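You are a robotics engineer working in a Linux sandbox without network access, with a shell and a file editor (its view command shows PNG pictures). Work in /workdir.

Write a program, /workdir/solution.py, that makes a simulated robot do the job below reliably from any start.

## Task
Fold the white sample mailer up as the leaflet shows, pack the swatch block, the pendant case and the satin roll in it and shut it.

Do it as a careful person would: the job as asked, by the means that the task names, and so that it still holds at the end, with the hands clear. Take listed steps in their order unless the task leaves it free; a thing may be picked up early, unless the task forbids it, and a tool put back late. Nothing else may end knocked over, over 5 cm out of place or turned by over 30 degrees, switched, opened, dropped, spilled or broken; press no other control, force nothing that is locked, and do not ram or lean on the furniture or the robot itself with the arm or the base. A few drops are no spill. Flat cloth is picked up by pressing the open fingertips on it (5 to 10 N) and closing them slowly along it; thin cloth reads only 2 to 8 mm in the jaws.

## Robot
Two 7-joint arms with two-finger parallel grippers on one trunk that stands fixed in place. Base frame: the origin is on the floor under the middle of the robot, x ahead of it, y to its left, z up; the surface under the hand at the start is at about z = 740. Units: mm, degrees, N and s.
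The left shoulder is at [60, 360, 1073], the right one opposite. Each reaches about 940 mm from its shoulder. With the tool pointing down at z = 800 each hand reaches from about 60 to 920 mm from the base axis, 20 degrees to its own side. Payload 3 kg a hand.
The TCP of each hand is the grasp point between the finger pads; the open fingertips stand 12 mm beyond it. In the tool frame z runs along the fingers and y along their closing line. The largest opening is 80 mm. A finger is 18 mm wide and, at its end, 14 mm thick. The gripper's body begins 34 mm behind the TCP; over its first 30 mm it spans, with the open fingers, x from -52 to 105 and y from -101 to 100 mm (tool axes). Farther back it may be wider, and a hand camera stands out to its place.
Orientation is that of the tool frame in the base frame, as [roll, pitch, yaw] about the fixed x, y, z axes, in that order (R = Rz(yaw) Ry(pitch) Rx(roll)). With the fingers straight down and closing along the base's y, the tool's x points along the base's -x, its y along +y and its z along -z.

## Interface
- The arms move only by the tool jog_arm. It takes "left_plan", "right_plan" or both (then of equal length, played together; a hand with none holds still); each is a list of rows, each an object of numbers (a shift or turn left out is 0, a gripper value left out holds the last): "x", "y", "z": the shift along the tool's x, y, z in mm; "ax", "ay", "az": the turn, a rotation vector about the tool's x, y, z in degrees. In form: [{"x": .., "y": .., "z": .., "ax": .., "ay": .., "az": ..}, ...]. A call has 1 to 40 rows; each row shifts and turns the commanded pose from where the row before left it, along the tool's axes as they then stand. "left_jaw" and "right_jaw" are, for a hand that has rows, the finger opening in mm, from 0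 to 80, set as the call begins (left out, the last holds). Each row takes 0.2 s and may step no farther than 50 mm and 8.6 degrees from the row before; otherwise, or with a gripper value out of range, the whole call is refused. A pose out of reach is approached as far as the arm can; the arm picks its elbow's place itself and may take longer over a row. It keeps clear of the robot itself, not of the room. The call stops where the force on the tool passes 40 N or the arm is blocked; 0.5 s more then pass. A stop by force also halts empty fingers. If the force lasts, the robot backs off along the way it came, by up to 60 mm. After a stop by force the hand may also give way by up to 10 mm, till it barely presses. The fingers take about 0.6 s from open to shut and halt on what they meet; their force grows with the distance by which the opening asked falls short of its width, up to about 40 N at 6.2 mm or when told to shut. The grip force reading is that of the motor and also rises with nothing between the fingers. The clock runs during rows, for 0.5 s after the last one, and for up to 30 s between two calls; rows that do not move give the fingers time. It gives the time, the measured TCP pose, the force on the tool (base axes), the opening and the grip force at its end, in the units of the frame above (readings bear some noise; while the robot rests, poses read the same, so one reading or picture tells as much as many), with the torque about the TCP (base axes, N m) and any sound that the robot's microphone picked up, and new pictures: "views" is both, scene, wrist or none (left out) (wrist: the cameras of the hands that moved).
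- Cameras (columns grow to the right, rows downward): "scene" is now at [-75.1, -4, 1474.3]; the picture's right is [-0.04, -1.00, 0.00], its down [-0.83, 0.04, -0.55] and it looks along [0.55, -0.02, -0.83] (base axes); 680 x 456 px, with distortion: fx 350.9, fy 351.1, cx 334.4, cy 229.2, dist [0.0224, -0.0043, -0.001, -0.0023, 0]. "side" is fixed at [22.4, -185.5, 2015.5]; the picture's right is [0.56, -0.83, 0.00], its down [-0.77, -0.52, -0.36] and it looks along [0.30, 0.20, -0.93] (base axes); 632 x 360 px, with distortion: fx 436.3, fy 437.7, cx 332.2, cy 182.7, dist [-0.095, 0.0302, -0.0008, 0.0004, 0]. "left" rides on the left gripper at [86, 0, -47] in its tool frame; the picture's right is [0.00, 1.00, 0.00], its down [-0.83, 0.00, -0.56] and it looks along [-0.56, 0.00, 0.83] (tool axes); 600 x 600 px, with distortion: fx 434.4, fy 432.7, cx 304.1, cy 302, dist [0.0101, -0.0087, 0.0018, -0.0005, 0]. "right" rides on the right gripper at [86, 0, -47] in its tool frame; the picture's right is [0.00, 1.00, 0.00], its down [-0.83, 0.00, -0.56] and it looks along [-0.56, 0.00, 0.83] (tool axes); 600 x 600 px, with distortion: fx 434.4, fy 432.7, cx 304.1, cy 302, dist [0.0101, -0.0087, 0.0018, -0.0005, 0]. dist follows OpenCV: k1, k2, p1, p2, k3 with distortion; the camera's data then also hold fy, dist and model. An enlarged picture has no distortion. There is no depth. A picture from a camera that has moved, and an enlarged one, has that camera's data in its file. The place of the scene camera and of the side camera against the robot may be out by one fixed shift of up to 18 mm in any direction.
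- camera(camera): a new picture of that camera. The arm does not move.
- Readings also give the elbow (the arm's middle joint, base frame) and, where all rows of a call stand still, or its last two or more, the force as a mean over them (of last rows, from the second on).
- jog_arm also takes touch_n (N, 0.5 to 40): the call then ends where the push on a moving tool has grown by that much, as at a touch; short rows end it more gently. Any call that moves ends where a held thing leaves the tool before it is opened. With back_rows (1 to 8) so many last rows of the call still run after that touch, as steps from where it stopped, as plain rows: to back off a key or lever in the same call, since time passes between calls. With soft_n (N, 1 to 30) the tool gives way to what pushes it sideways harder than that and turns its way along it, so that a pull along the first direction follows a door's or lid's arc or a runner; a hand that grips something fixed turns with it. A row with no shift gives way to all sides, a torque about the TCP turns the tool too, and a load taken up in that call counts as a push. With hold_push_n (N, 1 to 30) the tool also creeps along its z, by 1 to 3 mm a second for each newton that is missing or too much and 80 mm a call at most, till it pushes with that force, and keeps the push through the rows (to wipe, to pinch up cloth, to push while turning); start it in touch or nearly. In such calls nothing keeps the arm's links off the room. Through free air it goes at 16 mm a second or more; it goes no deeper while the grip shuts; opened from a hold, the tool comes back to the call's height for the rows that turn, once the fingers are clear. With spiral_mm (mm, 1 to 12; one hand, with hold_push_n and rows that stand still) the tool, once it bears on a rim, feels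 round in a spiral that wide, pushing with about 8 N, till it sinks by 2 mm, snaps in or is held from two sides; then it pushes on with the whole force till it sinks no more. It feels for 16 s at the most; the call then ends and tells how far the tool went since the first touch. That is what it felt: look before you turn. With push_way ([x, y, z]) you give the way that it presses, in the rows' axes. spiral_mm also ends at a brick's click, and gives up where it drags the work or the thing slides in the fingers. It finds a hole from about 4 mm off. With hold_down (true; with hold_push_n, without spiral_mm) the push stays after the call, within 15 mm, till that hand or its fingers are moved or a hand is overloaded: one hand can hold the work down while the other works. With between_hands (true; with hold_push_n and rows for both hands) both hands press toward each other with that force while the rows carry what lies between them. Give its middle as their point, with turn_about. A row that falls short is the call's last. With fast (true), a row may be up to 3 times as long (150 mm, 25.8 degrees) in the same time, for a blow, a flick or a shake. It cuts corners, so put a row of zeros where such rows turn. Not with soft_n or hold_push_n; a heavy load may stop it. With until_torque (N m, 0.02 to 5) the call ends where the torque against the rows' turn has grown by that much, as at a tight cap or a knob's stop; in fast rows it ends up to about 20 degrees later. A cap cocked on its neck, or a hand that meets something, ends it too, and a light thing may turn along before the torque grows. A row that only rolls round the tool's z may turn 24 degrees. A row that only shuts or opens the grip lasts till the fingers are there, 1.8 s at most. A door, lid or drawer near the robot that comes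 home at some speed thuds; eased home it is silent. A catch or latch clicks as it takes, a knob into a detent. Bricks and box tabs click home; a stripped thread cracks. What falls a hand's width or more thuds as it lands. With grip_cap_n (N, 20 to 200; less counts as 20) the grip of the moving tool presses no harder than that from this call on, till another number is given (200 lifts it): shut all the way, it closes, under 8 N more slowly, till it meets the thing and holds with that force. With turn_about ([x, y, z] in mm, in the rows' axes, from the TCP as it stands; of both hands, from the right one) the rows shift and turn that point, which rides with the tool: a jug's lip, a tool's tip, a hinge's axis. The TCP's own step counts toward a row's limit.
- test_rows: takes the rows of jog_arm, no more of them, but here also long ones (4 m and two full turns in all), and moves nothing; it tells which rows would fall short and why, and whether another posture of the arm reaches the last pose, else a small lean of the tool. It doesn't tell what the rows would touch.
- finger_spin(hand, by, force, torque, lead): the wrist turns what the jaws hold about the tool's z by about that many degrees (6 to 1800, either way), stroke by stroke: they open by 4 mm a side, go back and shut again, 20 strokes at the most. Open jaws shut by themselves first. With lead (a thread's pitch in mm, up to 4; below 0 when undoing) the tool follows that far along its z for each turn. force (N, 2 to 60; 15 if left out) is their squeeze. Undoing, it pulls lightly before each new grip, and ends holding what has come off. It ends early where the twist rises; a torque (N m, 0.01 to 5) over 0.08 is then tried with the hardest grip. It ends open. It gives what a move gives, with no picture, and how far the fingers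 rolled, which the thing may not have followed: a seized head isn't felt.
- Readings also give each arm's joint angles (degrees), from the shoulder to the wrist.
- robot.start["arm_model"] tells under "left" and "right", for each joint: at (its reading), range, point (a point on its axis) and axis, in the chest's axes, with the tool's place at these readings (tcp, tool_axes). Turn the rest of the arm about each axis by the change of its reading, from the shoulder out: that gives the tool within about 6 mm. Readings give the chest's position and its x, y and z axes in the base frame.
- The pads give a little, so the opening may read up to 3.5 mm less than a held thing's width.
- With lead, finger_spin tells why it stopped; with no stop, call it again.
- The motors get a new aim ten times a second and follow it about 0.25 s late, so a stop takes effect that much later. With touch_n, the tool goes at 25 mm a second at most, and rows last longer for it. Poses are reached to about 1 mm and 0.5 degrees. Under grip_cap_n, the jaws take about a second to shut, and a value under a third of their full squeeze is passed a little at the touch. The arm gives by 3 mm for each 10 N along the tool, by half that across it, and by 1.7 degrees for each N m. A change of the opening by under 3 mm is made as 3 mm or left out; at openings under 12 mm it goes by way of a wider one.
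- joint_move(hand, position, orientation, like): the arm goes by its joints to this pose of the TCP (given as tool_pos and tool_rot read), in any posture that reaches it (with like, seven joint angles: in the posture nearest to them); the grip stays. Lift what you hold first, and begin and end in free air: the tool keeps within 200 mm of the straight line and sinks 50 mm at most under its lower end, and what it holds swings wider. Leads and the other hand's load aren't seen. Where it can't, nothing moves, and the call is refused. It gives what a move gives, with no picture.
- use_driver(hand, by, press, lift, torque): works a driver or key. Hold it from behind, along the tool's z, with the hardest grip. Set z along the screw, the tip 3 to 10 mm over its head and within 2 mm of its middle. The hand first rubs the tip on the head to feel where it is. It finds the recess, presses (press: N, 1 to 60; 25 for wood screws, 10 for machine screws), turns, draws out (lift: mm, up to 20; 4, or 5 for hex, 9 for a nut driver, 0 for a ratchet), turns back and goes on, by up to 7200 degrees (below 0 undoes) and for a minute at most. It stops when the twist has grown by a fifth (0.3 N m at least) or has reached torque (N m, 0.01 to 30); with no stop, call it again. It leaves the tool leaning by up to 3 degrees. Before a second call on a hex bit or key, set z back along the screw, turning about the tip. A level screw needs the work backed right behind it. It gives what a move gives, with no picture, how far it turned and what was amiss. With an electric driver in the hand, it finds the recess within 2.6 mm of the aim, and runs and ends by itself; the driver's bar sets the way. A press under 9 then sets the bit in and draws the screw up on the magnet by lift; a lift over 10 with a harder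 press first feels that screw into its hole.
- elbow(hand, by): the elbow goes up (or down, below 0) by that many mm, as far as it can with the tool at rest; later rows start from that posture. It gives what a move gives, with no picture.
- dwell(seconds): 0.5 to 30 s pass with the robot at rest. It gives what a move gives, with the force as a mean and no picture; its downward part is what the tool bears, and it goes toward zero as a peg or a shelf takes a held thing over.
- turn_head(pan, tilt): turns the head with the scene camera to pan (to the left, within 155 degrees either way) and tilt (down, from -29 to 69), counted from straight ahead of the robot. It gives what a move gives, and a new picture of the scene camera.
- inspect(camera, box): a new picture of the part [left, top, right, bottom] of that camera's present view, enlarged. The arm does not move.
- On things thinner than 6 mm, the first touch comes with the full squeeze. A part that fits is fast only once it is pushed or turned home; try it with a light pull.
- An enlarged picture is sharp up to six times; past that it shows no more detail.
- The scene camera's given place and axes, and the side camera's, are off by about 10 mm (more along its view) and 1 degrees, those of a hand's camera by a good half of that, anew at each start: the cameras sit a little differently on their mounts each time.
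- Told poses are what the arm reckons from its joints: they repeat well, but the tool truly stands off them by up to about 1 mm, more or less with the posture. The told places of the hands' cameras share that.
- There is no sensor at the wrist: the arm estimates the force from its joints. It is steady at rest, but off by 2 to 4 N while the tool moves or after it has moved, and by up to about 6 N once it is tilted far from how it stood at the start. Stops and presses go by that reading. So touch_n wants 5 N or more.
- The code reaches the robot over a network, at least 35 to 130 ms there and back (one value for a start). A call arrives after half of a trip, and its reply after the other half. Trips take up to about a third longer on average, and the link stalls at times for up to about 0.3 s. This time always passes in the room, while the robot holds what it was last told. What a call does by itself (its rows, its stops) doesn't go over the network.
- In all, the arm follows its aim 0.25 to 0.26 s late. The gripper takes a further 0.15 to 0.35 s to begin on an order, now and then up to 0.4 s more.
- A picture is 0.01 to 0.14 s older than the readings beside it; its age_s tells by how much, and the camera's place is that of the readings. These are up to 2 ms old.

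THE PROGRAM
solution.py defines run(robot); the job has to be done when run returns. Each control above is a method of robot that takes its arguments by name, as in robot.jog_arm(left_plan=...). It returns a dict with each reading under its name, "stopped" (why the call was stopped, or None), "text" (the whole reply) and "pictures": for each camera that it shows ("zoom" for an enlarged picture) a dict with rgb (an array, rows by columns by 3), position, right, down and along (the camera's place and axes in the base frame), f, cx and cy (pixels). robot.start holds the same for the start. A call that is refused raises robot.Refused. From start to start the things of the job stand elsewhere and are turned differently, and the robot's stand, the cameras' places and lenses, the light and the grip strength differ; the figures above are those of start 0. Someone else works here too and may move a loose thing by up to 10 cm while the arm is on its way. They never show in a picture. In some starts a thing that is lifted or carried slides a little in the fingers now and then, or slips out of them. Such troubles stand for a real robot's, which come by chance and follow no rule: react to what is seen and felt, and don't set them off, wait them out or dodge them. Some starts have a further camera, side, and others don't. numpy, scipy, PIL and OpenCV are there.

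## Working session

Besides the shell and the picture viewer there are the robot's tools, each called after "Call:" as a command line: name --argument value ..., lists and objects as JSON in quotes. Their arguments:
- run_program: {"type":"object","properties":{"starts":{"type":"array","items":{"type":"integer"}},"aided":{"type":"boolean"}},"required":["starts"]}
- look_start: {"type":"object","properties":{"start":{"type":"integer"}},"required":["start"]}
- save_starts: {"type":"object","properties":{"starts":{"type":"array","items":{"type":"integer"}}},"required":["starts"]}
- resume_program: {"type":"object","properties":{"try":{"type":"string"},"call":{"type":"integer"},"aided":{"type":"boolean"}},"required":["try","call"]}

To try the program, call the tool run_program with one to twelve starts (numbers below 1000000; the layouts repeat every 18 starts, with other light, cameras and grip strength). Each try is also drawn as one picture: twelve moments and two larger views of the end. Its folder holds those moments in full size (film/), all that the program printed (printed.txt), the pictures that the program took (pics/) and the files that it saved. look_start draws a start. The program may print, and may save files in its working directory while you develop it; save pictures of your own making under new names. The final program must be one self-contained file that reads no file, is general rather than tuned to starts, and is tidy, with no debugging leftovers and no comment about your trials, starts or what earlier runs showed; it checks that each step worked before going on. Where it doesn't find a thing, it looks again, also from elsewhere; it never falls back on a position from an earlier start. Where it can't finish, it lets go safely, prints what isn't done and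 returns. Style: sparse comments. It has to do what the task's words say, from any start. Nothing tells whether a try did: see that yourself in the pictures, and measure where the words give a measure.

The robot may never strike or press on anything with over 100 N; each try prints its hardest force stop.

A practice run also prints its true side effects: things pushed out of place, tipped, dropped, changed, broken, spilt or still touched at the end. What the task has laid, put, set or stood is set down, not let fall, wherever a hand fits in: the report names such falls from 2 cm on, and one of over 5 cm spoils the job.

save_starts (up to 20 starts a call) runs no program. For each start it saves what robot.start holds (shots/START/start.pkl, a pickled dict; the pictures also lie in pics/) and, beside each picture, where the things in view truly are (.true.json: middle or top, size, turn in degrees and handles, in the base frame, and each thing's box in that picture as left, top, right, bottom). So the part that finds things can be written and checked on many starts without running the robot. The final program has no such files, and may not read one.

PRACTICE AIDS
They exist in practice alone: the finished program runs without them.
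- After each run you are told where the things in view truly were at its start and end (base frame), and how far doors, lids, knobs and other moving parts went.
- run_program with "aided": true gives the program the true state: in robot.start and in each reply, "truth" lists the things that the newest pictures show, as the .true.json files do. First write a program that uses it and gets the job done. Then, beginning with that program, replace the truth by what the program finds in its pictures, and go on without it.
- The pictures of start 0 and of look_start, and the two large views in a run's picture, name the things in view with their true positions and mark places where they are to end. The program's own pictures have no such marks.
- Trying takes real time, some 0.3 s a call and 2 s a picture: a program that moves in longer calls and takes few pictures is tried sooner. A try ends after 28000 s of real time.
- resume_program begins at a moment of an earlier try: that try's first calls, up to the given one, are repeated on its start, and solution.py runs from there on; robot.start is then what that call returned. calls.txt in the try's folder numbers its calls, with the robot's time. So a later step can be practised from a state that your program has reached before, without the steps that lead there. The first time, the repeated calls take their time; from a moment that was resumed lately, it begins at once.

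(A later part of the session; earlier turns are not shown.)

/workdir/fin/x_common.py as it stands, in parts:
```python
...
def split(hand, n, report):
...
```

Call:
run_program --starts '[90,78,81,83,84,85,86,87,88,89]' --aided false

```text
start 90: the program ran to its end; ended at 925 s after 489 calls; force stops 1, the hardest at 40 N; side effects: none; picture: runs/157_start90/film.png
truly, at the start (base frame, mm): white sample mailer middle [375.0, 82.0, 741.0], turned -62.0 degrees; swatch block middle [543.0, -210.0, 758.0], turned -82.0 degrees; white sample mailer inside top [378.0, 83.0, 743.0], turned -62.0 degrees; pendant case middle [458.0, -217.0, 758.0], turned -89.0 degrees; satin roll middle [373.0, -224.0, 758.0], turned -85.0 degrees; sample board middle [458.0, -217.0, 744.0], turned -85.0 degrees; white sample mailer lid middle [546.0, 172.0, 741.0], turned to 0.0 degrees (shut 90.0, open 0.0); white sample mailer back wall middle [461.0, 127.0, 741.0], turned to -0.0 degrees (shut 90.0, open 0.0); white sample mailer tuck flap middle [629.0, 216.0, 741.0], turned to 0.0 degrees (shut 90.0, open 0.0); white sample mailer left lid wing middle [495.0, 277.0, 741.0], turned to 0.0 degrees (shut 90.0, open 0.0); white sample mailer right lid wing middle [604.0, 71.0, 741.0], turned to 0.0 degrees (shut 90.0, open 0.0); mailing box lid middle [827.0, -336.0, 900.0], turned to 25.6 degrees (shut 0.0, open 125.0); white sample mailer left back ear middle [396.0, 248.0, 741.0], turned to 0.0 degrees (shut 90.0, open 0.0); white sample mailer right back ear middle [524.0, 6.0, 741.0], turned to 0.0 degrees (shut 90.0, open 0.0); white sample mailer right inner wall middle [465.0, -90.0, 741.0], turned to 0.0 degrees (shut 90.0, open 0.0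); white sample mailer left outer wall middle [311.0, 201.0, 741.0], turned to 0.0 degrees (shut 90.0, open 0.0)
truly, at the end (base frame, mm): white sample mailer middle [463.0, 202.0, 741.0], turned -100.0 degrees; swatch block middle [471.0, 246.0, 752.0], turned -10.0 degrees; white sample mailer inside top [466.0, 201.0, 743.0], turned -100.0 degrees; pendant case middle [425.0, 168.0, 752.0], turned -100.0 degrees; satin roll middle [486.0, 157.0, 752.0], turned -25.0 degrees; white sample mailer left wall top middle [481.0, 305.0, 794.0], turned to 92.4 degrees (shut 90.0, open 0.0); white sample mailer left front ear middle [442.0, 312.0, 767.0], turned to 89.6 degrees (shut 90.0, open 0.0); white sample mailer left outer wall middle [481.0, 309.0, 768.0], turned to 89.5 degrees (shut 90.0, open 0.0); white sample mailer left lid wing middle [477.0, 296.0, 775.0], turned to 94.6 degrees (shut 90.0, open 0.0); white sample mailer left inner wall middle [480.0, 302.0, 768.0], turned to 86.9 degrees (shut 90.0, open 0.0); orange t-shirt middle [570.0, 818.0, 776.0], its own corners (two of the hem, then the upper outer ends) [[575.0, 739.0, 745.0], [567.0, 811.0, 745.0], [669.0, 868.0, 745.0], [494.0, 763.0, 745.0]], the middle of its top edge [593.0, 902.0, 749.0], 20% lying open
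truly, parts that move: white sample mailer lid turns from 90 (shut) to 0 (open) degrees: 0 at the start, -31.7 to 88.9 on the way, 88.9 at the end; white sample mailer back wall turns from 90 (shut) to 0 (open) degrees: -0 at the start, -0 to 131.6 on the way, 90.9 at the end; white sample mailer tuck flap turns from 90 (shut) to 0 (open) degrees: 0 at the start, -1.3 to 109.7 on the way, 90.7 at the end; white sample mailer left lid wing turns from 90 (shut) to 0 (open) degrees: 0 at the start, 0 to 172 on the way, 94.6 at the end; white sample mailer right lid wing turns from 90 (shut) to 0 (open) degrees: 0 at the start, -0.2 to 172 on the way, 93.4 at the end; mailing box lid turns from 0 (shut) to 125 (open) degrees: 25.6 at the start, 25.6 to 25.6 on the way, 25.6 at the end; white sample mailer left back ear turns from 90 (shut) to 0 (open) degrees: 0 at the start, -0.2 to 170.4 on the way, 89.6 at the end; white sample mailer right back ear turns from 90 (shut) to 0 (open) degrees: 0 at the start, -0.1 to 170.2 on the way, 89.6 at the end
The mailer is folded, packed and shut.

start 78: the program ran to its end; ended at 916 s after 481 calls; force stops 0; side effects: none; picture: runs/157_start78/film.png
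truly, at the start (base frame, mm): white sample mailer middle [379.0, 141.0, 741.0], turned -79.0 degrees; swatch block middle [524.0, -168.0, 758.0], turned -88.0 degrees; white sample mailer inside top [383.0, 142.0, 743.0], turned -79.0 degrees; pendant case middle [439.0, -167.0, 758.0], turned -95.0 degrees; satin roll middle [354.0, -166.0, 758.0], turned -91.0 degrees; white sample mailer left lid wing middle [551.0, 293.0, 741.0], turned to 0.0 degrees (shut 90.0, open 0.0); sample board middle [439.0, -167.0, 744.0], turned -91.0 degrees; white sample mailer lid middle [570.0, 178.0, 741.0], turned to 0.0 degrees (shut 90.0, open 0.0); white sample mailer left back ear middle [448.0, 294.0, 741.0], turned to 0.0 degrees (shut 90.0, open 0.0); white sample mailer tuck flap middle [661.0, 195.0, 741.0], turned to 0.0 degrees (shut 90.0, open 0.0); white sample mailer back wall middle [475.0, 159.0, 741.0], turned to -0.0 degrees (shut 90.0, open 0.0); white sample mailer right inner wall middle [415.0, -50.0, 741.0], turned to 0.0 degrees (shut 90.0, open 0.0); mailing box lid middle [787.0, -341.0, 900.0], turned to 25.6 degrees (shut 0.0, open 125.0); white sample mailer left outer wall middle [353.0, 274.0, 741.0], turned to 0.0 degrees (shut 90.0, open 0.0); white sample mailer left wall top middle [348.0, 303.0, 741.0], turned to 0.0 degrees (shut 90.0, open 0.0); white sample mailer right lid wing middle [595.0, 64.0, 741.0], turned to 0.0 degrees (shut 90.0, open 0.0)
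truly, at the end (base frame, mm): white sample mailer middle [465.0, 219.0, 741.0], turned -105.0 degrees; swatch block middle [476.0, 259.0, 752.0], turned -15.0 degrees; white sample mailer inside top [469.0, 218.0, 743.0], turned -105.0 degrees; pendant case middle [426.0, 186.0, 752.0], turned -106.0 degrees; satin roll middle [484.0, 170.0, 752.0], turned -61.0 degrees; white sample mailer left wall top middle [493.0, 320.0, 794.0], turned to 93.0 degrees (shut 90.0, open 0.0); white sample mailer left front ear middle [454.0, 331.0, 767.0], turned to 89.6 degrees (shut 90.0, open 0.0); white sample mailer left outer wall middle [494.0, 323.0, 768.0], turned to 89.5 degrees (shut 90.0, open 0.0); white sample mailer left lid wing middle [488.0, 312.0, 775.0], turned to 93.4 degrees (shut 90.0, open 0.0); white sample mailer left inner wall middle [492.0, 317.0, 768.0], turned to 86.2 degrees (shut 90.0, open 0.0)
truly, parts that move: white sample mailer left lid wing turns from 90 (shut) to 0 (open) degrees: 0 at the start, 0 to 172 on the way, 93.4 at the end; white sample mailer lid turns from 90 (shut) to 0 (open) degrees: 0 at the start, -33.2 to 88.9 on the way, 88.9 at the end; white sample mailer left back ear turns from 90 (shut) to 0 (open) degrees: 0 at the start, -1.1 to 170.7 on the way, 89.6 at the end; white sample mailer tuck flap turns from 90 (shut) to 0 (open) degrees: 0 at the start, -1.4 to 110.5 on the way, 90.7 at the end; white sample mailer back wall turns from 90 (shut) to 0 (open) degrees: -0 at the start, -0 to 133.1 on the way, 90.8 at the end; white sample mailer right inner wall turns from 90 (shut) to 0 (open) degrees: 0 at the start, 0 to 108.1 on the way, 86.5 at the end; mailing box lid turns from 0 (shut) to 125 (open) degrees: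 25.6 at the start, 25.6 to 25.6 on the way, 25.6 at the end; white sample mailer left outer wall turns from 90 (shut) to 0 (open) degrees: 0 at the start, 0 to 90.5 on the way, 89.5 at the end
The mailer is folded, packed and shut.

start 81: the program ran to its end; ended at 966 s after 507 calls; force stops 0; side effects: none; picture: runs/157_start81/film.png
truly, at the start (base frame, mm): white sample mailer middle [466.0, 50.0, 741.0], turned -101.0 degrees; swatch block middle [398.0, -305.0, 758.0], turned 80.0 degrees; white sample mailer inside top [470.0, 50.0, 743.0], turned -101.0 degrees; pendant case middle [481.0, -324.0, 758.0], turned 73.0 degrees; satin roll middle [564.0, -344.0, 758.0], turned 77.0 degrees; white sample mailer lid middle [657.0, 15.0, 741.0], turned to 0.0 degrees (shut 90.0, open 0.0); sample board middle [481.0, -324.0, 744.0], turned 77.0 degrees; white sample mailer back wall middle [562.0, 32.0, 741.0], turned to -0.0 degrees (shut 90.0, open 0.0); white sample mailer left lid wing middle [681.0, 129.0, 741.0], turned to 0.0 degrees (shut 90.0, open 0.0); white sample mailer tuck flap middle [748.0, -2.0, 741.0], turned to 0.0 degrees (shut 90.0, open 0.0); white sample mailer right lid wing middle [639.0, -100.0, 741.0], turned to 0.0 degrees (shut 90.0, open 0.0); white sample mailer left back ear middle [586.0, 167.0, 741.0], turned to 0.0 degrees (shut 90.0, open 0.0); white sample mailer right back ear middle [536.0, -102.0, 741.0], turned to 0.0 degrees (shut 90.0, open 0.0); leaflet middle [942.0, -13.0, 873.0], turned -97.0 degrees; white sample mailer left outer wall middle [491.0, 183.0, 741.0], turned to 0.0 degrees (shut 90.0, open 0.0); white sample mailer left wall top middle [496.0, 212.0, 741.0], turned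 to 0.0 degrees (shut 90.0, open 0.0)
truly, at the end (base frame, mm): white sample mailer middle [472.0, 208.0, 741.0], turned -93.0 degrees; white sample mailer inside top [476.0, 208.0, 743.0], turned -93.0 degrees; satin roll middle [500.0, 166.0, 752.0], turned 76.0 degrees; white sample mailer left wall top middle [477.0, 313.0, 794.0], turned to 92.8 degrees (shut 90.0, open 0.0); white sample mailer left front ear middle [438.0, 315.0, 767.0], turned to 89.6 degrees (shut 90.0, open 0.0); white sample mailer left outer wall middle [477.0, 316.0, 768.0], turned to 89.5 degrees (shut 90.0, open 0.0); white sample mailer left lid wing middle [474.0, 304.0, 775.0], turned to 93.3 degrees (shut 90.0, open 0.0); white sample mailer left inner wall middle [477.0, 309.0, 768.0], turned to 86.5 degrees (shut 90.0, open 0.0); orange t-shirt middle [620.0, 768.0, 776.0], its own corners (two of the hem, then the upper outer ends) [[625.0, 689.0, 745.0], [617.0, 761.0, 745.0], [719.0, 818.0, 745.0], [544.0, 713.0, 745.0]], the middle of its top edge [643.0, 852.0, 749.0], 20% lying open; sample board middle [481.0, -324.0, 744.0], turned 77.0 degrees; white sample mailer left back ear middle [516.0, 311.0, 766.0], turned to 89.6 degrees (shut 90.0, open 0.0)
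truly, parts that move: white sample mailer lid turns from 90 (shut) to 0 (open) degrees: 0 at the start, -33.3 to 89.2 on the way, 89.2 at the end; white sample mailer back wall turns from 90 (shut) to 0 (open) degrees: -0 at the start, -0 to 134.8 on the way, 90.7 at the end; white sample mailer left lid wing turns from 90 (shut) to 0 (open) degrees: 0 at the start, 0 to 172 on the way, 93.3 at the end; white sample mailer tuck flap turns from 90 (shut) to 0 (open) degrees: 0 at the start, -1.2 to 111.4 on the way, 90.3 at the end; white sample mailer right lid wing turns from 90 (shut) to 0 (open) degrees: 0 at the start, -0.1 to 172 on the way, 93.6 at the end; white sample mailer left back ear turns from 90 (shut) to 0 (open) degrees: 0 at the start, -1.1 to 171.3 on the way, 89.6 at the end; white sample mailer right back ear turns from 90 (shut) to 0 (open) degrees: 0 at the start, -1.1 to 172 on the way, 89.6 at the end; white sample mailer left outer wall turns from 90 (shut) to 0 (open) degrees: 0 at the start, 0 to 90.5 on the way, 89.5 at the end
Backing out: stopped in row 19 (right hand): the held thing left the tool; the commanded pose is now the measured one
Backing out: stopped in row 8 (right hand): the held thing left the tool; the commanded pose is now the measured one
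The mailer is folded, packed and shut.

start 83: the program ran to its end; ended at 887 s after 480 calls; force stops 0; side effects: none; picture: runs/157_start83/film.png
truly, at the start (base frame, mm): white sample mailer middle [411.0, 187.0, 741.0], turned -75.0 degrees; swatch block middle [536.0, -131.0, 758.0], turned -83.0 degrees; white sample mailer inside top [415.0, 188.0, 743.0], turned -75.0 degrees; pendant case middle [451.0, -137.0, 758.0], turned -90.0 degrees; satin roll middle [366.0, -144.0, 758.0], turned -86.0 degrees; white sample mailer left lid wing middle [573.0, 350.0, 741.0], turned to 0.0 degrees (shut 90.0, open 0.0); white sample mailer left back ear middle [470.0, 344.0, 741.0], turned to 0.0 degrees (shut 90.0, open 0.0); white sample mailer lid middle [599.0, 236.0, 741.0], turned to 0.0 degrees (shut 90.0, open 0.0); white sample mailer back wall middle [506.0, 212.0, 741.0], turned to -0.0 degrees (shut 90.0, open 0.0); sample board middle [451.0, -137.0, 744.0], turned -86.0 degrees; mailing box lid middle [796.0, -272.0, 900.0], turned to 25.6 degrees (shut 0.0, open 125.0); white sample mailer tuck flap middle [689.0, 259.0, 741.0], turned to 0.0 degrees (shut 90.0, open 0.0); white sample mailer left outer wall middle [377.0, 318.0, 741.0], turned to 0.0 degrees (shut 90.0, open 0.0); white sample mailer left wall top middle [369.0, 347.0, 741.0], turned to 0.0 degrees (shut 90.0, open 0.0); white sample mailer right inner wall middle [460.0, -1.0, 741.0], turned to 0.0 degrees (shut 90.0, open 0.0); white sample mailer left inner wall middle [362.0, 375.0, 741.0], turned to 0.0 degrees (shut 90.0, open 0.0)
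truly, at the end (base frame, mm): white sample mailer middle [464.0, 201.0, 741.0], turned -105.0 degrees; swatch block middle [478.0, 243.0, 752.0], turned -15.0 degrees; pendant case middle [425.0, 169.0, 752.0], turned -105.0 degrees; satin roll middle [484.0, 152.0, 752.0], turned -86.0 degrees; white sample mailer left wall top middle [492.0, 302.0, 794.0], turned to 92.8 degrees (shut 90.0, open 0.0); white sample mailer left front ear middle [453.0, 313.0, 767.0], turned to 89.6 degrees (shut 90.0, open 0.0); white sample mailer left outer wall middle [493.0, 306.0, 768.0], turned to 89.5 degrees (shut 90.0, open 0.0); white sample mailer left lid wing middle [487.0, 294.0, 775.0], turned to 93.8 degrees (shut 90.0, open 0.0); white sample mailer left inner wall middle [491.0, 299.0, 768.0], turned to 86.4 degrees (shut 90.0, open 0.0)
truly, parts that move: white sample mailer left lid wing turns from 90 (shut) to 0 (open) degrees: 0 at the start, -0.8 to 172 on the way, 93.8 at the end; white sample mailer left back ear turns from 90 (shut) to 0 (open) degrees: 0 at the start, -0.9 to 170.7 on the way, 89.6 at the end; white sample mailer lid turns from 90 (shut) to 0 (open) degrees: 0 at the start, -35.5 to 88.7 on the way, 88.7 at the end; white sample mailer back wall turns from 90 (shut) to 0 (open) degrees: -0 at the start, -0 to 132.5 on the way, 90.9 at the end; mailing box lid turns from 0 (shut) to 125 (open) degrees: 25.6 at the start, 25.6 to 25.6 on the way, 25.6 at the end; white sample mailer tuck flap turns from 90 (shut) to 0 (open) degrees: 0 at the start, -1.5 to 110.9 on the way, 90.8 at the end; white sample mailer left outer wall turns from 90 (shut) to 0 (open) degrees: 0 at the start, 0 to 90.5 on the way, 89.5 at the end; white sample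 mailer left wall top turns from 90 (shut) to 0 (open) degrees: 0 at the start, 0 to 99.6 on the way, 92.8 at the end
The mailer is folded, packed and shut.

start 84: the program ran to its end; ended at 950 s after 506 calls; force stops 0; side effects: none; picture: runs/157_start84/film.png
truly, at the start (base frame, mm): white sample mailer middle [392.0, 53.0, 741.0], turned -113.0 degrees; swatch block middle [328.0, -416.0, 758.0], turned 140.0 degrees; white sample mailer inside top [395.0, 51.0, 743.0], turned -113.0 degrees; pendant case middle [385.0, -353.0, 758.0], turned 133.0 degrees; satin roll middle [443.0, -291.0, 758.0], turned 137.0 degrees; sample board middle [385.0, -353.0, 744.0], turned 137.0 degrees; white sample mailer back wall middle [482.0, 15.0, 741.0], turned to -0.0 degrees (shut 90.0, open 0.0); white sample mailer lid middle [571.0, -23.0, 741.0], turned to 0.0 degrees (shut 90.0, open 0.0); white sample mailer right back ear middle [428.0, -111.0, 741.0], turned to 0.0 degrees (shut 90.0, open 0.0); white sample mailer right lid wing middle [528.0, -131.0, 741.0], turned to 0.0 degrees (shut 90.0, open 0.0); white sample mailer left back ear middle [534.0, 141.0, 741.0], turned to 0.0 degrees (shut 90.0, open 0.0); white sample mailer left lid wing middle [619.0, 83.0, 741.0], turned to 0.0 degrees (shut 90.0, open 0.0); white sample mailer right outer wall middle [339.0, -71.0, 741.0], turned to 0.0 degrees (shut 90.0, open 0.0); white sample mailer tuck flap middle [656.0, -59.0, 741.0], turned to 0.0 degrees (shut 90.0, open 0.0); white sample mailer left outer wall middle [444.0, 177.0, 741.0], turned to 0.0 degrees (shut 90.0, open 0.0); white sample mailer right wall top middle [327.0, -99.0, 741.0], turned to 0.0 degrees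 (shut 90.0, open 0.0)
truly, at the end (base frame, mm): white sample mailer middle [465.0, 240.0, 741.0], turned -91.0 degrees; swatch block middle [465.0, 284.0, 752.0], turned -1.0 degrees; white sample mailer inside top [469.0, 240.0, 743.0], turned -91.0 degrees; pendant case middle [440.0, 201.0, 752.0], turned -91.0 degrees; white sample mailer left wall top middle [466.0, 346.0, 794.0], turned to 93.1 degrees (shut 90.0, open 0.0); orange t-shirt middle [520.0, 768.0, 776.0], its own corners (two of the hem, then the upper outer ends) [[525.0, 689.0, 745.0], [517.0, 761.0, 745.0], [619.0, 818.0, 745.0], [444.0, 713.0, 745.0]], the middle of its top edge [543.0, 852.0, 749.0], 20% lying open; white sample mailer left front ear middle [426.0, 346.0, 767.0], turned to 89.6 degrees (shut 90.0, open 0.0); garment tub middle [530.0, 765.0, 782.0], turned 0.0 degrees; white sample mailer left outer wall middle [466.0, 349.0, 768.0], turned to 89.5 degrees (shut 90.0, open 0.0); white sample mailer left lid wing middle [464.0, 336.0, 775.0], turned to 93.8 degrees (shut 90.0, open 0.0); white sample mailer left inner wall middle [466.0, 342.0, 768.0], turned to 86.1 degrees (shut 90.0, open 0.0); sample board middle [385.0, -353.0, 744.0], turned 137.0 degrees; white sample mailer left back ear middle [505.0, 345.0, 766.0], turned to 89.6 degrees (shut 90.0, open 0.0)
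truly, parts that move: white sample mailer back wall turns from 90 (shut) to 0 (open) degrees: -0 at the start, -0 to 134.6 on the way, 90.7 at the end; white sample mailer lid turns from 90 (shut) to 0 (open) degrees: 0 at the start, -34.6 to 89.1 on the way, 89.1 at the end; white sample mailer right back ear turns from 90 (shut) to 0 (open) degrees: 0 at the start, -1.6 to 171.3 on the way, 89.6 at the end; white sample mailer right lid wing turns from 90 (shut) to 0 (open) degrees: 0 at the start, 0 to 172 on the way, 94.4 at the end; white sample mailer left back ear turns from 90 (shut) to 0 (open) degrees: 0 at the start, -1.6 to 170.2 on the way, 89.6 at the end; white sample mailer left lid wing turns from 90 (shut) to 0 (open) degrees: 0 at the start, -0.8 to 172 on the way, 93.8 at the end; white sample mailer right outer wall turns from 90 (shut) to 0 (open) degrees: 0 at the start, -0.1 to 90.6 on the way, 89.5 at the end; white sample mailer tuck flap turns from 90 (shut) to 0 (open) degrees: 0 at the start, -1.3 to 113.5 on the way, 90.4 at the end
Backing out: stopped in row 8 (right hand): the held thing left the tool; the commanded pose is now the measured one
The mailer is folded, packed and shut.

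start 85: the program ran to its end; ended at 900 s after 496 calls; force stops 0; side effects: none; picture: runs/157_start85/film.png
truly, at the start (base frame, mm): white sample mailer middle [392.0, 124.0, 741.0], turned -78.0 degrees; swatch block middle [400.0, -334.0, 758.0], turned -171.0 degrees; white sample mailer inside top [396.0, 125.0, 743.0], turned -78.0 degrees; pendant case middle [391.0, -250.0, 758.0], turned -178.0 degrees; satin roll middle [382.0, -165.0, 758.0], turned -174.0 degrees; sample board middle [391.0, -250.0, 744.0], turned -174.0 degrees; white sample mailer back wall middle [488.0, 145.0, 741.0], turned to -0.0 degrees (shut 90.0, open 0.0); white sample mailer right back ear middle [516.0, 10.0, 741.0], turned to 0.0 degrees (shut 90.0, open 0.0); white sample mailer right outer wall middle [421.0, -8.0, 741.0], turned to 0.0 degrees (shut 90.0, open 0.0); mailing box lid middle [759.0, -417.0, 900.0], turned to 25.8 degrees (shut 0.0, open 125.0); white sample mailer right wall top middle [427.0, -37.0, 741.0], turned to 0.0 degrees (shut 90.0, open 0.0); white sample mailer right lid wing middle [610.0, 52.0, 741.0], turned to 0.0 degrees (shut 90.0, open 0.0); white sample mailer lid middle [582.0, 165.0, 741.0], turned to 0.0 degrees (shut 90.0, open 0.0); white sample mailer right inner wall middle [433.0, -66.0, 741.0], turned to 0.0 degrees (shut 90.0, open 0.0); white sample mailer front wall middle [296.0, 103.0, 741.0], turned to 0.0 degrees (shut 90.0, open 0.0); white sample mailer right front ear middle [327.0, -31.0, 741.0], turned to -0.0 degrees (shut 90.0, open 0.0)
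truly, at the end (base frame, mm): white sample mailer middle [470.0, 206.0, 741.0], turned -95.0 degrees; swatch block middle [476.0, 248.0, 752.0], turned 175.0 degrees; white sample mailer inside top [474.0, 205.0, 743.0], turned -95.0 degrees; pendant case middle [439.0, 167.0, 752.0], turned 174.0 degrees; satin roll middle [499.0, 161.0, 752.0], turned -144.0 degrees; white sample mailer left wall top middle [479.0, 311.0, 794.0], turned to 92.4 degrees (shut 90.0, open 0.0); white sample mailer left front ear middle [440.0, 314.0, 767.0], turned to 89.6 degrees (shut 90.0, open 0.0); white sample mailer left outer wall middle [480.0, 314.0, 768.0], turned to 89.5 degrees (shut 90.0, open 0.0); white sample mailer left lid wing middle [476.0, 301.0, 775.0], turned to 93.8 degrees (shut 90.0, open 0.0); white sample mailer left inner wall middle [479.0, 307.0, 768.0], turned to 86.8 degrees (shut 90.0, open 0.0)
truly, parts that move: white sample mailer back wall turns from 90 (shut) to 0 (open) degrees: -0 at the start, -0 to 133.7 on the way, 90.8 at the end; white sample mailer right back ear turns from 90 (shut) to 0 (open) degrees: 0 at the start, -0.9 to 171.1 on the way, 89.6 at the end; white sample mailer right outer wall turns from 90 (shut) to 0 (open) degrees: 0 at the start, -0.1 to 90.6 on the way, 89.5 at the end; mailing box lid turns from 0 (shut) to 125 (open) degrees: 25.8 at the start, 25.8 to 25.8 on the way, 25.8 at the end; white sample mailer right wall top turns from 90 (shut) to 0 (open) degrees: 0 at the start, 0 to 99.7 on the way, 91.2 at the end; white sample mailer right lid wing turns from 90 (shut) to 0 (open) degrees: 0 at the start, 0 to 172 on the way, 93.3 at the end; white sample mailer lid turns from 90 (shut) to 0 (open) degrees: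 0 at the start, -33.8 to 89.1 on the way, 89 at the end; white sample mailer right inner wall turns from 90 (shut) to 0 (open) degrees: 0 at the start, 0 to 109.8 on the way, 88 at the end
Backing out: the pendant case is not between the fingers
The mailer is folded, packed and shut.

start 86: the program ran to its end; ended at 872 s after 464 calls; force stops 0; side effects: none; picture: runs/157_start86/film.png
truly, at the start (base frame, mm): white sample mailer middle [397.0, 158.0, 741.0], turned -80.0 degrees; swatch block middle [416.0, -168.0, 758.0], turned 108.0 degrees; white sample mailer inside top [401.0, 159.0, 743.0], turned -80.0 degrees; pendant case middle [498.0, -146.0, 758.0], turned 101.0 degrees; satin roll middle [580.0, -124.0, 758.0], turned 105.0 degrees; mailing box lid middle [854.0, -173.0, 900.0], turned to 25.6 degrees (shut 0.0, open 125.0); white sample mailer left lid wing middle [572.0, 306.0, 741.0], turned to 0.0 degrees (shut 90.0, open 0.0); white sample mailer lid middle [589.0, 191.0, 741.0], turned to 0.0 degrees (shut 90.0, open 0.0); white sample mailer left back ear middle [470.0, 309.0, 741.0], turned to 0.0 degrees (shut 90.0, open 0.0); white sample mailer tuck flap middle [681.0, 206.0, 741.0], turned to -0.0 degrees (shut 90.0, open 0.0); white sample mailer back wall middle [494.0, 175.0, 741.0], turned to -0.0 degrees (shut 90.0, open 0.0); sample board middle [498.0, -146.0, 744.0], turned 105.0 degrees; white sample mailer left outer wall middle [375.0, 291.0, 741.0], turned to 0.0 degrees (shut 90.0, open 0.0); white sample mailer left wall top middle [370.0, 321.0, 741.0], turned to 0.0 degrees (shut 90.0, open 0.0); white sample mailer right lid wing middle [612.0, 76.0, 741.0], turned to 0.0 degrees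 (shut 90.0, open 0.0); white sample mailer left inner wall middle [365.0, 350.0, 741.0], turned to 0.0 degrees (shut 90.0, open 0.0)
truly, at the end (base frame, mm): white sample mailer middle [476.0, 231.0, 741.0], turned -103.0 degrees; swatch block middle [488.0, 271.0, 752.0], turned 167.0 degrees; white sample mailer inside top [480.0, 230.0, 743.0], turned -103.0 degrees; pendant case middle [441.0, 196.0, 752.0], turned 77.0 degrees; satin roll middle [498.0, 181.0, 752.0], turned 104.0 degrees; white sample mailer left wall top middle [499.0, 334.0, 794.0], turned to 93.5 degrees (shut 90.0, open 0.0); white sample mailer left front ear middle [460.0, 342.0, 767.0], turned to 89.6 degrees (shut 90.0, open 0.0); white sample mailer left outer wall middle [499.0, 337.0, 768.0], turned to 89.5 degrees (shut 90.0, open 0.0); white sample mailer left lid wing middle [494.0, 325.0, 775.0], turned to 93.7 degrees (shut 90.0, open 0.0); white sample mailer left inner wall middle [498.0, 330.0, 768.0], turned to 85.7 degrees (shut 90.0, open 0.0); white sample mailer left back ear middle [537.0, 325.0, 766.0], turned to 89.6 degrees (shut 90.0, open 0.0)
truly, parts that move: mailing box lid turns from 0 (shut) to 125 (open) degrees: 25.6 at the start, 25.6 to 25.6 on the way, 25.6 at the end; white sample mailer left lid wing turns from 90 (shut) to 0 (open) degrees: 0 at the start, 0 to 172 on the way, 93.7 at the end; white sample mailer lid turns from 90 (shut) to 0 (open) degrees: 0 at the start, -33.7 to 88.9 on the way, 88.9 at the end; white sample mailer left back ear turns from 90 (shut) to 0 (open) degrees: 0 at the start, -0.8 to 170.8 on the way, 89.6 at the end; white sample mailer tuck flap turns from 90 (shut) to 0 (open) degrees: -0 at the start, -1.4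 to 103.8 on the way, 90.6 at the end; white sample mailer back wall turns from 90 (shut) to 0 (open) degrees: -0 at the start, -0 to 133.6 on the way, 90.8 at the end; white sample mailer left outer wall turns from 90 (shut) to 0 (open) degrees: 0 at the start, 0 to 90.5 on the way, 89.5 at the end; white sample mailer left wall top turns from 90 (shut) to 0 (open) degrees: 0 at the start, 0 to 98.9 on the way, 93.5 at the end
The mailer is folded, packed and shut.

start 87: the program ran to its end; ended at 849 s after 461 calls; force stops 0; side effects: none; picture: runs/157_start87/film.png
truly, at the start (base frame, mm): white sample mailer middle [325.0, 29.0, 741.0], turned -87.0 degrees; swatch block middle [280.0, -282.0, 758.0], turned 98.0 degrees; white sample mailer inside top [329.0, 29.0, 743.0], turned -87.0 degrees; pendant case middle [364.0, -275.0, 758.0], turned 91.0 degrees; satin roll middle [449.0, -268.0, 758.0], turned 95.0 degrees; white sample mailer back wall middle [423.0, 34.0, 741.0], turned to -0.0 degrees (shut 90.0, open 0.0); white sample mailer lid middle [519.0, 39.0, 741.0], turned to 0.0 degrees (shut 90.0, open 0.0); white sample mailer left back ear middle [414.0, 171.0, 741.0], turned to 0.0 degrees (shut 90.0, open 0.0); white sample mailer right back ear middle [429.0, -103.0, 741.0], turned to 0.0 degrees (shut 90.0, open 0.0); white sample mailer left outer wall middle [318.0, 164.0, 741.0], turned to 0.0 degrees (shut 90.0, open 0.0); white sample mailer left lid wing middle [516.0, 156.0, 741.0], turned to 0.0 degrees (shut 90.0, open 0.0); mailing box lid middle [792.0, -339.0, 900.0], turned to 25.8 degrees (shut 0.0, open 125.0); white sample mailer right outer wall middle [332.0, -106.0, 741.0], turned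 to 0.0 degrees (shut 90.0, open 0.0); white sample mailer right lid wing middle [529.0, -77.0, 741.0], turned to 0.0 degrees (shut 90.0, open 0.0); white sample mailer left wall top middle [316.0, 193.0, 741.0], turned to 0.0 degrees (shut 90.0, open 0.0); white sample mailer front wall middle [227.0, 23.0, 741.0], turned to 0.0 degrees (shut 90.0, open 0.0)
truly, at the end (base frame, mm): white sample mailer middle [439.0, 207.0, 741.0], turned -95.0 degrees; swatch block middle [444.0, 249.0, 752.0], turned 175.0 degrees; white sample mailer inside top [443.0, 207.0, 743.0], turned -95.0 degrees; pendant case middle [409.0, 168.0, 752.0], turned 85.0 degrees; satin roll middle [468.0, 162.0, 752.0], turned 95.0 degrees; white sample mailer left wall top middle [447.0, 312.0, 794.0], turned to 93.5 degrees (shut 90.0, open 0.0); orange t-shirt middle [520.0, 818.0, 776.0], its own corners (two of the hem, then the upper outer ends) [[525.0, 739.0, 745.0], [517.0, 811.0, 745.0], [619.0, 868.0, 745.0], [444.0, 763.0, 745.0]], the middle of its top edge [543.0, 902.0, 749.0], 20% lying open; white sample mailer left front ear middle [408.0, 315.0, 767.0], turned to 89.6 degrees (shut 90.0, open 0.0); white sample mailer left outer wall middle [448.0, 315.0, 768.0], turned to 89.5 degrees (shut 90.0, open 0.0); white sample mailer left lid wing middle [444.0, 303.0, 775.0], turned to 93.9 degrees (shut 90.0, open 0.0); white sample mailer left inner wall middle [447.0, 308.0, 768.0], turned to 85.8 degrees (shut 90.0, open 0.0); garment tub middle [530.0, 815.0, 782.0], turned 0.0 degrees; white sample mailer left back ear middle [486.0, 309.0, 766.0], turned to 89.6 degrees (shut 90.0, open 0.0)
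truly, parts that move: white sample mailer back wall turns from 90 (shut) to 0 (open) degrees: -0 at the start, -0 to 132.9 on the way, 90.8 at the end; white sample mailer lid turns from 90 (shut) to 0 (open) degrees: 0 at the start, -31.8 to 88.9 on the way, 88.9 at the end; white sample mailer left back ear turns from 90 (shut) to 0 (open) degrees: 0 at the start, 0 to 170.1 on the way, 89.6 at the end; white sample mailer right back ear turns from 90 (shut) to 0 (open) degrees: 0 at the start, 0 to 170.4 on the way, 89.6 at the end; white sample mailer left outer wall turns from 90 (shut) to 0 (open) degrees: 0 at the start, 0 to 90.5 on the way, 89.5 at the end; white sample mailer left lid wing turns from 90 (shut) to 0 (open) degrees: 0 at the start, 0 to 172 on the way, 93.9 at the end; mailing box lid turns from 0 (shut) to 125 (open) degrees: 25.8 at the start, 25.8 to 25.8 on the way, 25.8 at the end; white sample mailer right outer wall turns from 90 (shut) to 0 (open) degrees: 0 at the start, -0.1 to 90.6 on the way, 89.5 at the end
The mailer is folded, packed and shut.

start 88: the program ran to its end; ended at 900 s after 482 calls; force stops 0; side effects: none; picture: runs/157_start88/film.png
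truly, at the start (base frame, mm): white sample mailer middle [457.0, 211.0, 741.0], turned -110.0 degrees; swatch block middle [445.0, -102.0, 758.0], turned -11.0 degrees; white sample mailer inside top [461.0, 210.0, 743.0], turned -110.0 degrees; pendant case middle [424.0, -184.0, 758.0], turned -18.0 degrees; satin roll middle [403.0, -266.0, 758.0], turned -14.0 degrees; mailing box lid middle [826.0, -324.0, 900.0], turned to 25.8 degrees (shut 0.0, open 125.0); sample board middle [424.0, -184.0, 744.0], turned -14.0 degrees; white sample mailer left back ear middle [595.0, 306.0, 741.0], turned to 0.0 degrees (shut 90.0, open 0.0); white sample mailer left outer wall middle [504.0, 338.0, 741.0], turned to 0.0 degrees (shut 90.0, open 0.0); white sample mailer left wall top middle [514.0, 366.0, 741.0], turned to 0.0 degrees (shut 90.0, open 0.0); white sample mailer left inner wall middle [524.0, 393.0, 741.0], turned to 0.0 degrees (shut 90.0, open 0.0); mailing box middle [829.0, -324.0, 781.0], turned 73.0 degrees; white sample mailer back wall middle [549.0, 177.0, 741.0], turned to -0.0 degrees (shut 90.0, open 0.0); white sample mailer left lid wing middle [683.0, 252.0, 741.0], turned to 0.0 degrees (shut 90.0, open 0.0); white sample mailer left front ear middle [414.0, 373.0, 741.0], turned to -0.0 degrees (shut 90.0, open 0.0); white sample mailer right lid wing middle [601.0, 33.0, 741.0], turned to 0.0 degrees (shut 90.0, open 0.0)
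truly, at the end (base frame, mm): white sample mailer middle [466.0, 200.0, 741.0], turned -95.0 degrees; swatch block middle [472.0, 242.0, 752.0], turned -5.0 degrees; white sample mailer inside top [470.0, 200.0, 743.0], turned -95.0 degrees; pendant case middle [436.0, 159.0, 752.0], turned -95.0 degrees; satin roll middle [497.0, 155.0, 752.0], turned -104.0 degrees; white sample mailer left wall top middle [475.0, 305.0, 794.0], turned to 93.6 degrees (shut 90.0, open 0.0); white sample mailer left front ear middle [435.0, 309.0, 767.0], turned to 89.6 degrees (shut 90.0, open 0.0); white sample mailer left outer wall middle [475.0, 309.0, 768.0], turned to 89.5 degrees (shut 90.0, open 0.0); white sample mailer left lid wing middle [472.0, 296.0, 775.0], turned to 93.6 degrees (shut 90.0, open 0.0); white sample mailer left inner wall middle [474.0, 301.0, 768.0], turned to 85.7 degrees (shut 90.0, open 0.0)
truly, parts that move: mailing box lid turns from 0 (shut) to 125 (open) degrees: 25.8 at the start, 25.8 to 25.8 on the way, 25.8 at the end; white sample mailer left back ear turns from 90 (shut) to 0 (open) degrees: 0 at the start, -0.9 to 170.5 on the way, 89.6 at the end; white sample mailer left outer wall turns from 90 (shut) to 0 (open) degrees: 0 at the start, -0.1 to 90.5 on the way, 89.5 at the end; white sample mailer left wall top turns from 90 (shut) to 0 (open) degrees: 0 at the start, 0 to 99.2 on the way, 93.6 at the end; white sample mailer left inner wall turns from 90 (shut) to 0 (open) degrees: 0 at the start, 0 to 102.9 on the way, 85.7 at the end; white sample mailer back wall turns from 90 (shut) to 0 (open) degrees: -0 at the start, -0 to 133.7 on the way, 90.7 at the end; white sample mailer left lid wing turns from 90 (shut) to 0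 (open) degrees: 0 at the start, 0 to 172 on the way, 93.6 at the end; white sample mailer left front ear turns from 90 (shut) to 0 (open) degrees: -0 at the start, -1.2 to 167.6 on the way, 89.6 at the end
The mailer is folded, packed and shut.

start 89: the program ran to its end; ended at 901 s after 483 calls; force stops 0; side effects: none; picture: runs/157_start89/film.png
truly, at the start (base frame, mm): white sample mailer middle [546.0, 253.0, 741.0], turned -38.0 degrees; swatch block middle [504.0, -57.0, 758.0], turned -5.0 degrees; white sample mailer inside top [548.0, 256.0, 743.0], turned -38.0 degrees; pendant case middle [491.0, -141.0, 758.0], turned -12.0 degrees; satin roll middle [479.0, -225.0, 758.0], turned -8.0 degrees; sample board middle [491.0, -141.0, 744.0], turned -8.0 degrees; white sample mailer front wall middle [485.0, 176.0, 741.0], turned to 0.0 degrees (shut 90.0, open 0.0); white sample mailer left front ear middle [379.0, 261.0, 741.0], turned to -0.0 degrees (shut 90.0, open 0.0); white sample mailer left outer wall middle [440.0, 336.0, 741.0], turned to 0.0 degrees (shut 90.0, open 0.0); white sample mailer left wall top middle [417.0, 355.0, 741.0], turned to 0.0 degrees (shut 90.0, open 0.0); white sample mailer back wall middle [607.0, 330.0, 741.0], turned to -0.0 degrees (shut 90.0, open 0.0); mailing box lid middle [864.0, -320.0, 900.0], turned to 25.6 degrees (shut 0.0, open 125.0); white sample mailer right front ear middle [593.0, 92.0, 741.0], turned to -0.0 degrees (shut 90.0, open 0.0); white sample mailer right outer wall middle [652.0, 169.0, 741.0], turned to 0.0 degrees (shut 90.0, open 0.0); white sample mailer left inner wall middle [394.0, 373.0, 741.0], turned to 0.0 degrees (shut 90.0, open 0.0);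 white sample mailer left back ear middle [499.0, 413.0, 741.0], turned to 0.0 degrees (shut 90.0, open 0.0)
truly, at the end (base frame, mm): white sample mailer middle [538.0, 188.0, 741.0], turned -101.0 degrees; pendant case middle [503.0, 152.0, 752.0], turned -101.0 degrees; satin roll middle [562.0, 140.0, 752.0], turned -9.0 degrees
truly, parts that move: white sample mailer front wall turns from 90 (shut) to 0 (open) degrees: 0 at the start, 0 to 134.6 on the way, 89.6 at the end; white sample mailer left front ear turns from 90 (shut) to 0 (open) degrees: -0 at the start, -0.8 to 166.8 on the way, 89.6 at the end; white sample mailer left outer wall turns from 90 (shut) to 0 (open) degrees: 0 at the start, 0 to 90.5 on the way, 89.5 at the end; white sample mailer left wall top turns from 90 (shut) to 0 (open) degrees: 0 at the start, 0 to 99.6 on the way, 93.5 at the end; white sample mailer back wall turns from 90 (shut) to 0 (open) degrees: -0 at the start, -0 to 133.2 on the way, 90.8 at the end; mailing box lid turns from 0 (shut) to 125 (open) degrees: 25.6 at the start, 25.6 to 25.6 on the way, 25.6 at the end; white sample mailer right front ear turns from 90 (shut) to 0 (open) degrees: -0 at the start, -0.8 to 170.9 on the way, 89.6 at the end; white sample mailer right outer wall turns from 90 (shut) to 0 (open) degrees: 0 at the start, -0.1 to 90.5 on the way, 89.5 at the end
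The mailer is folded, packed and shut.
```

```bash
cd /workdir/fin; cat > vf <<'E'
#!/usr/bin/env python3
import sys,glob
from PIL import Image,ImageDraw
D=sorted(glob.glob(f'/workdir/runs/{sys.argv[1]}_start*')); S=Image.new('RGB',(5*380,((len(D)+4)//5)*2*300))
for i,d in enumerate(D):
    P=sorted(glob.glob(d+'/pics/*_left.png'))
    for r,p in enumerate((P[-3] if len(sys.argv)>2 else P[-2],P[-1])):
        im=Image.open(p).convert('RGB').crop((60,90,540,470)).resize((380,300)); ImageDraw.Draw(im).text((4,4),d.split('_')[-1]+' '+p.split('/')[-1],fill='red')
        S.paste(im,(i%5*380,(i//5*2+r)*300))
S.save('/tmp/vf.png')
E
chmod +x vf; ./vf 157
```

```text
(no output)
```

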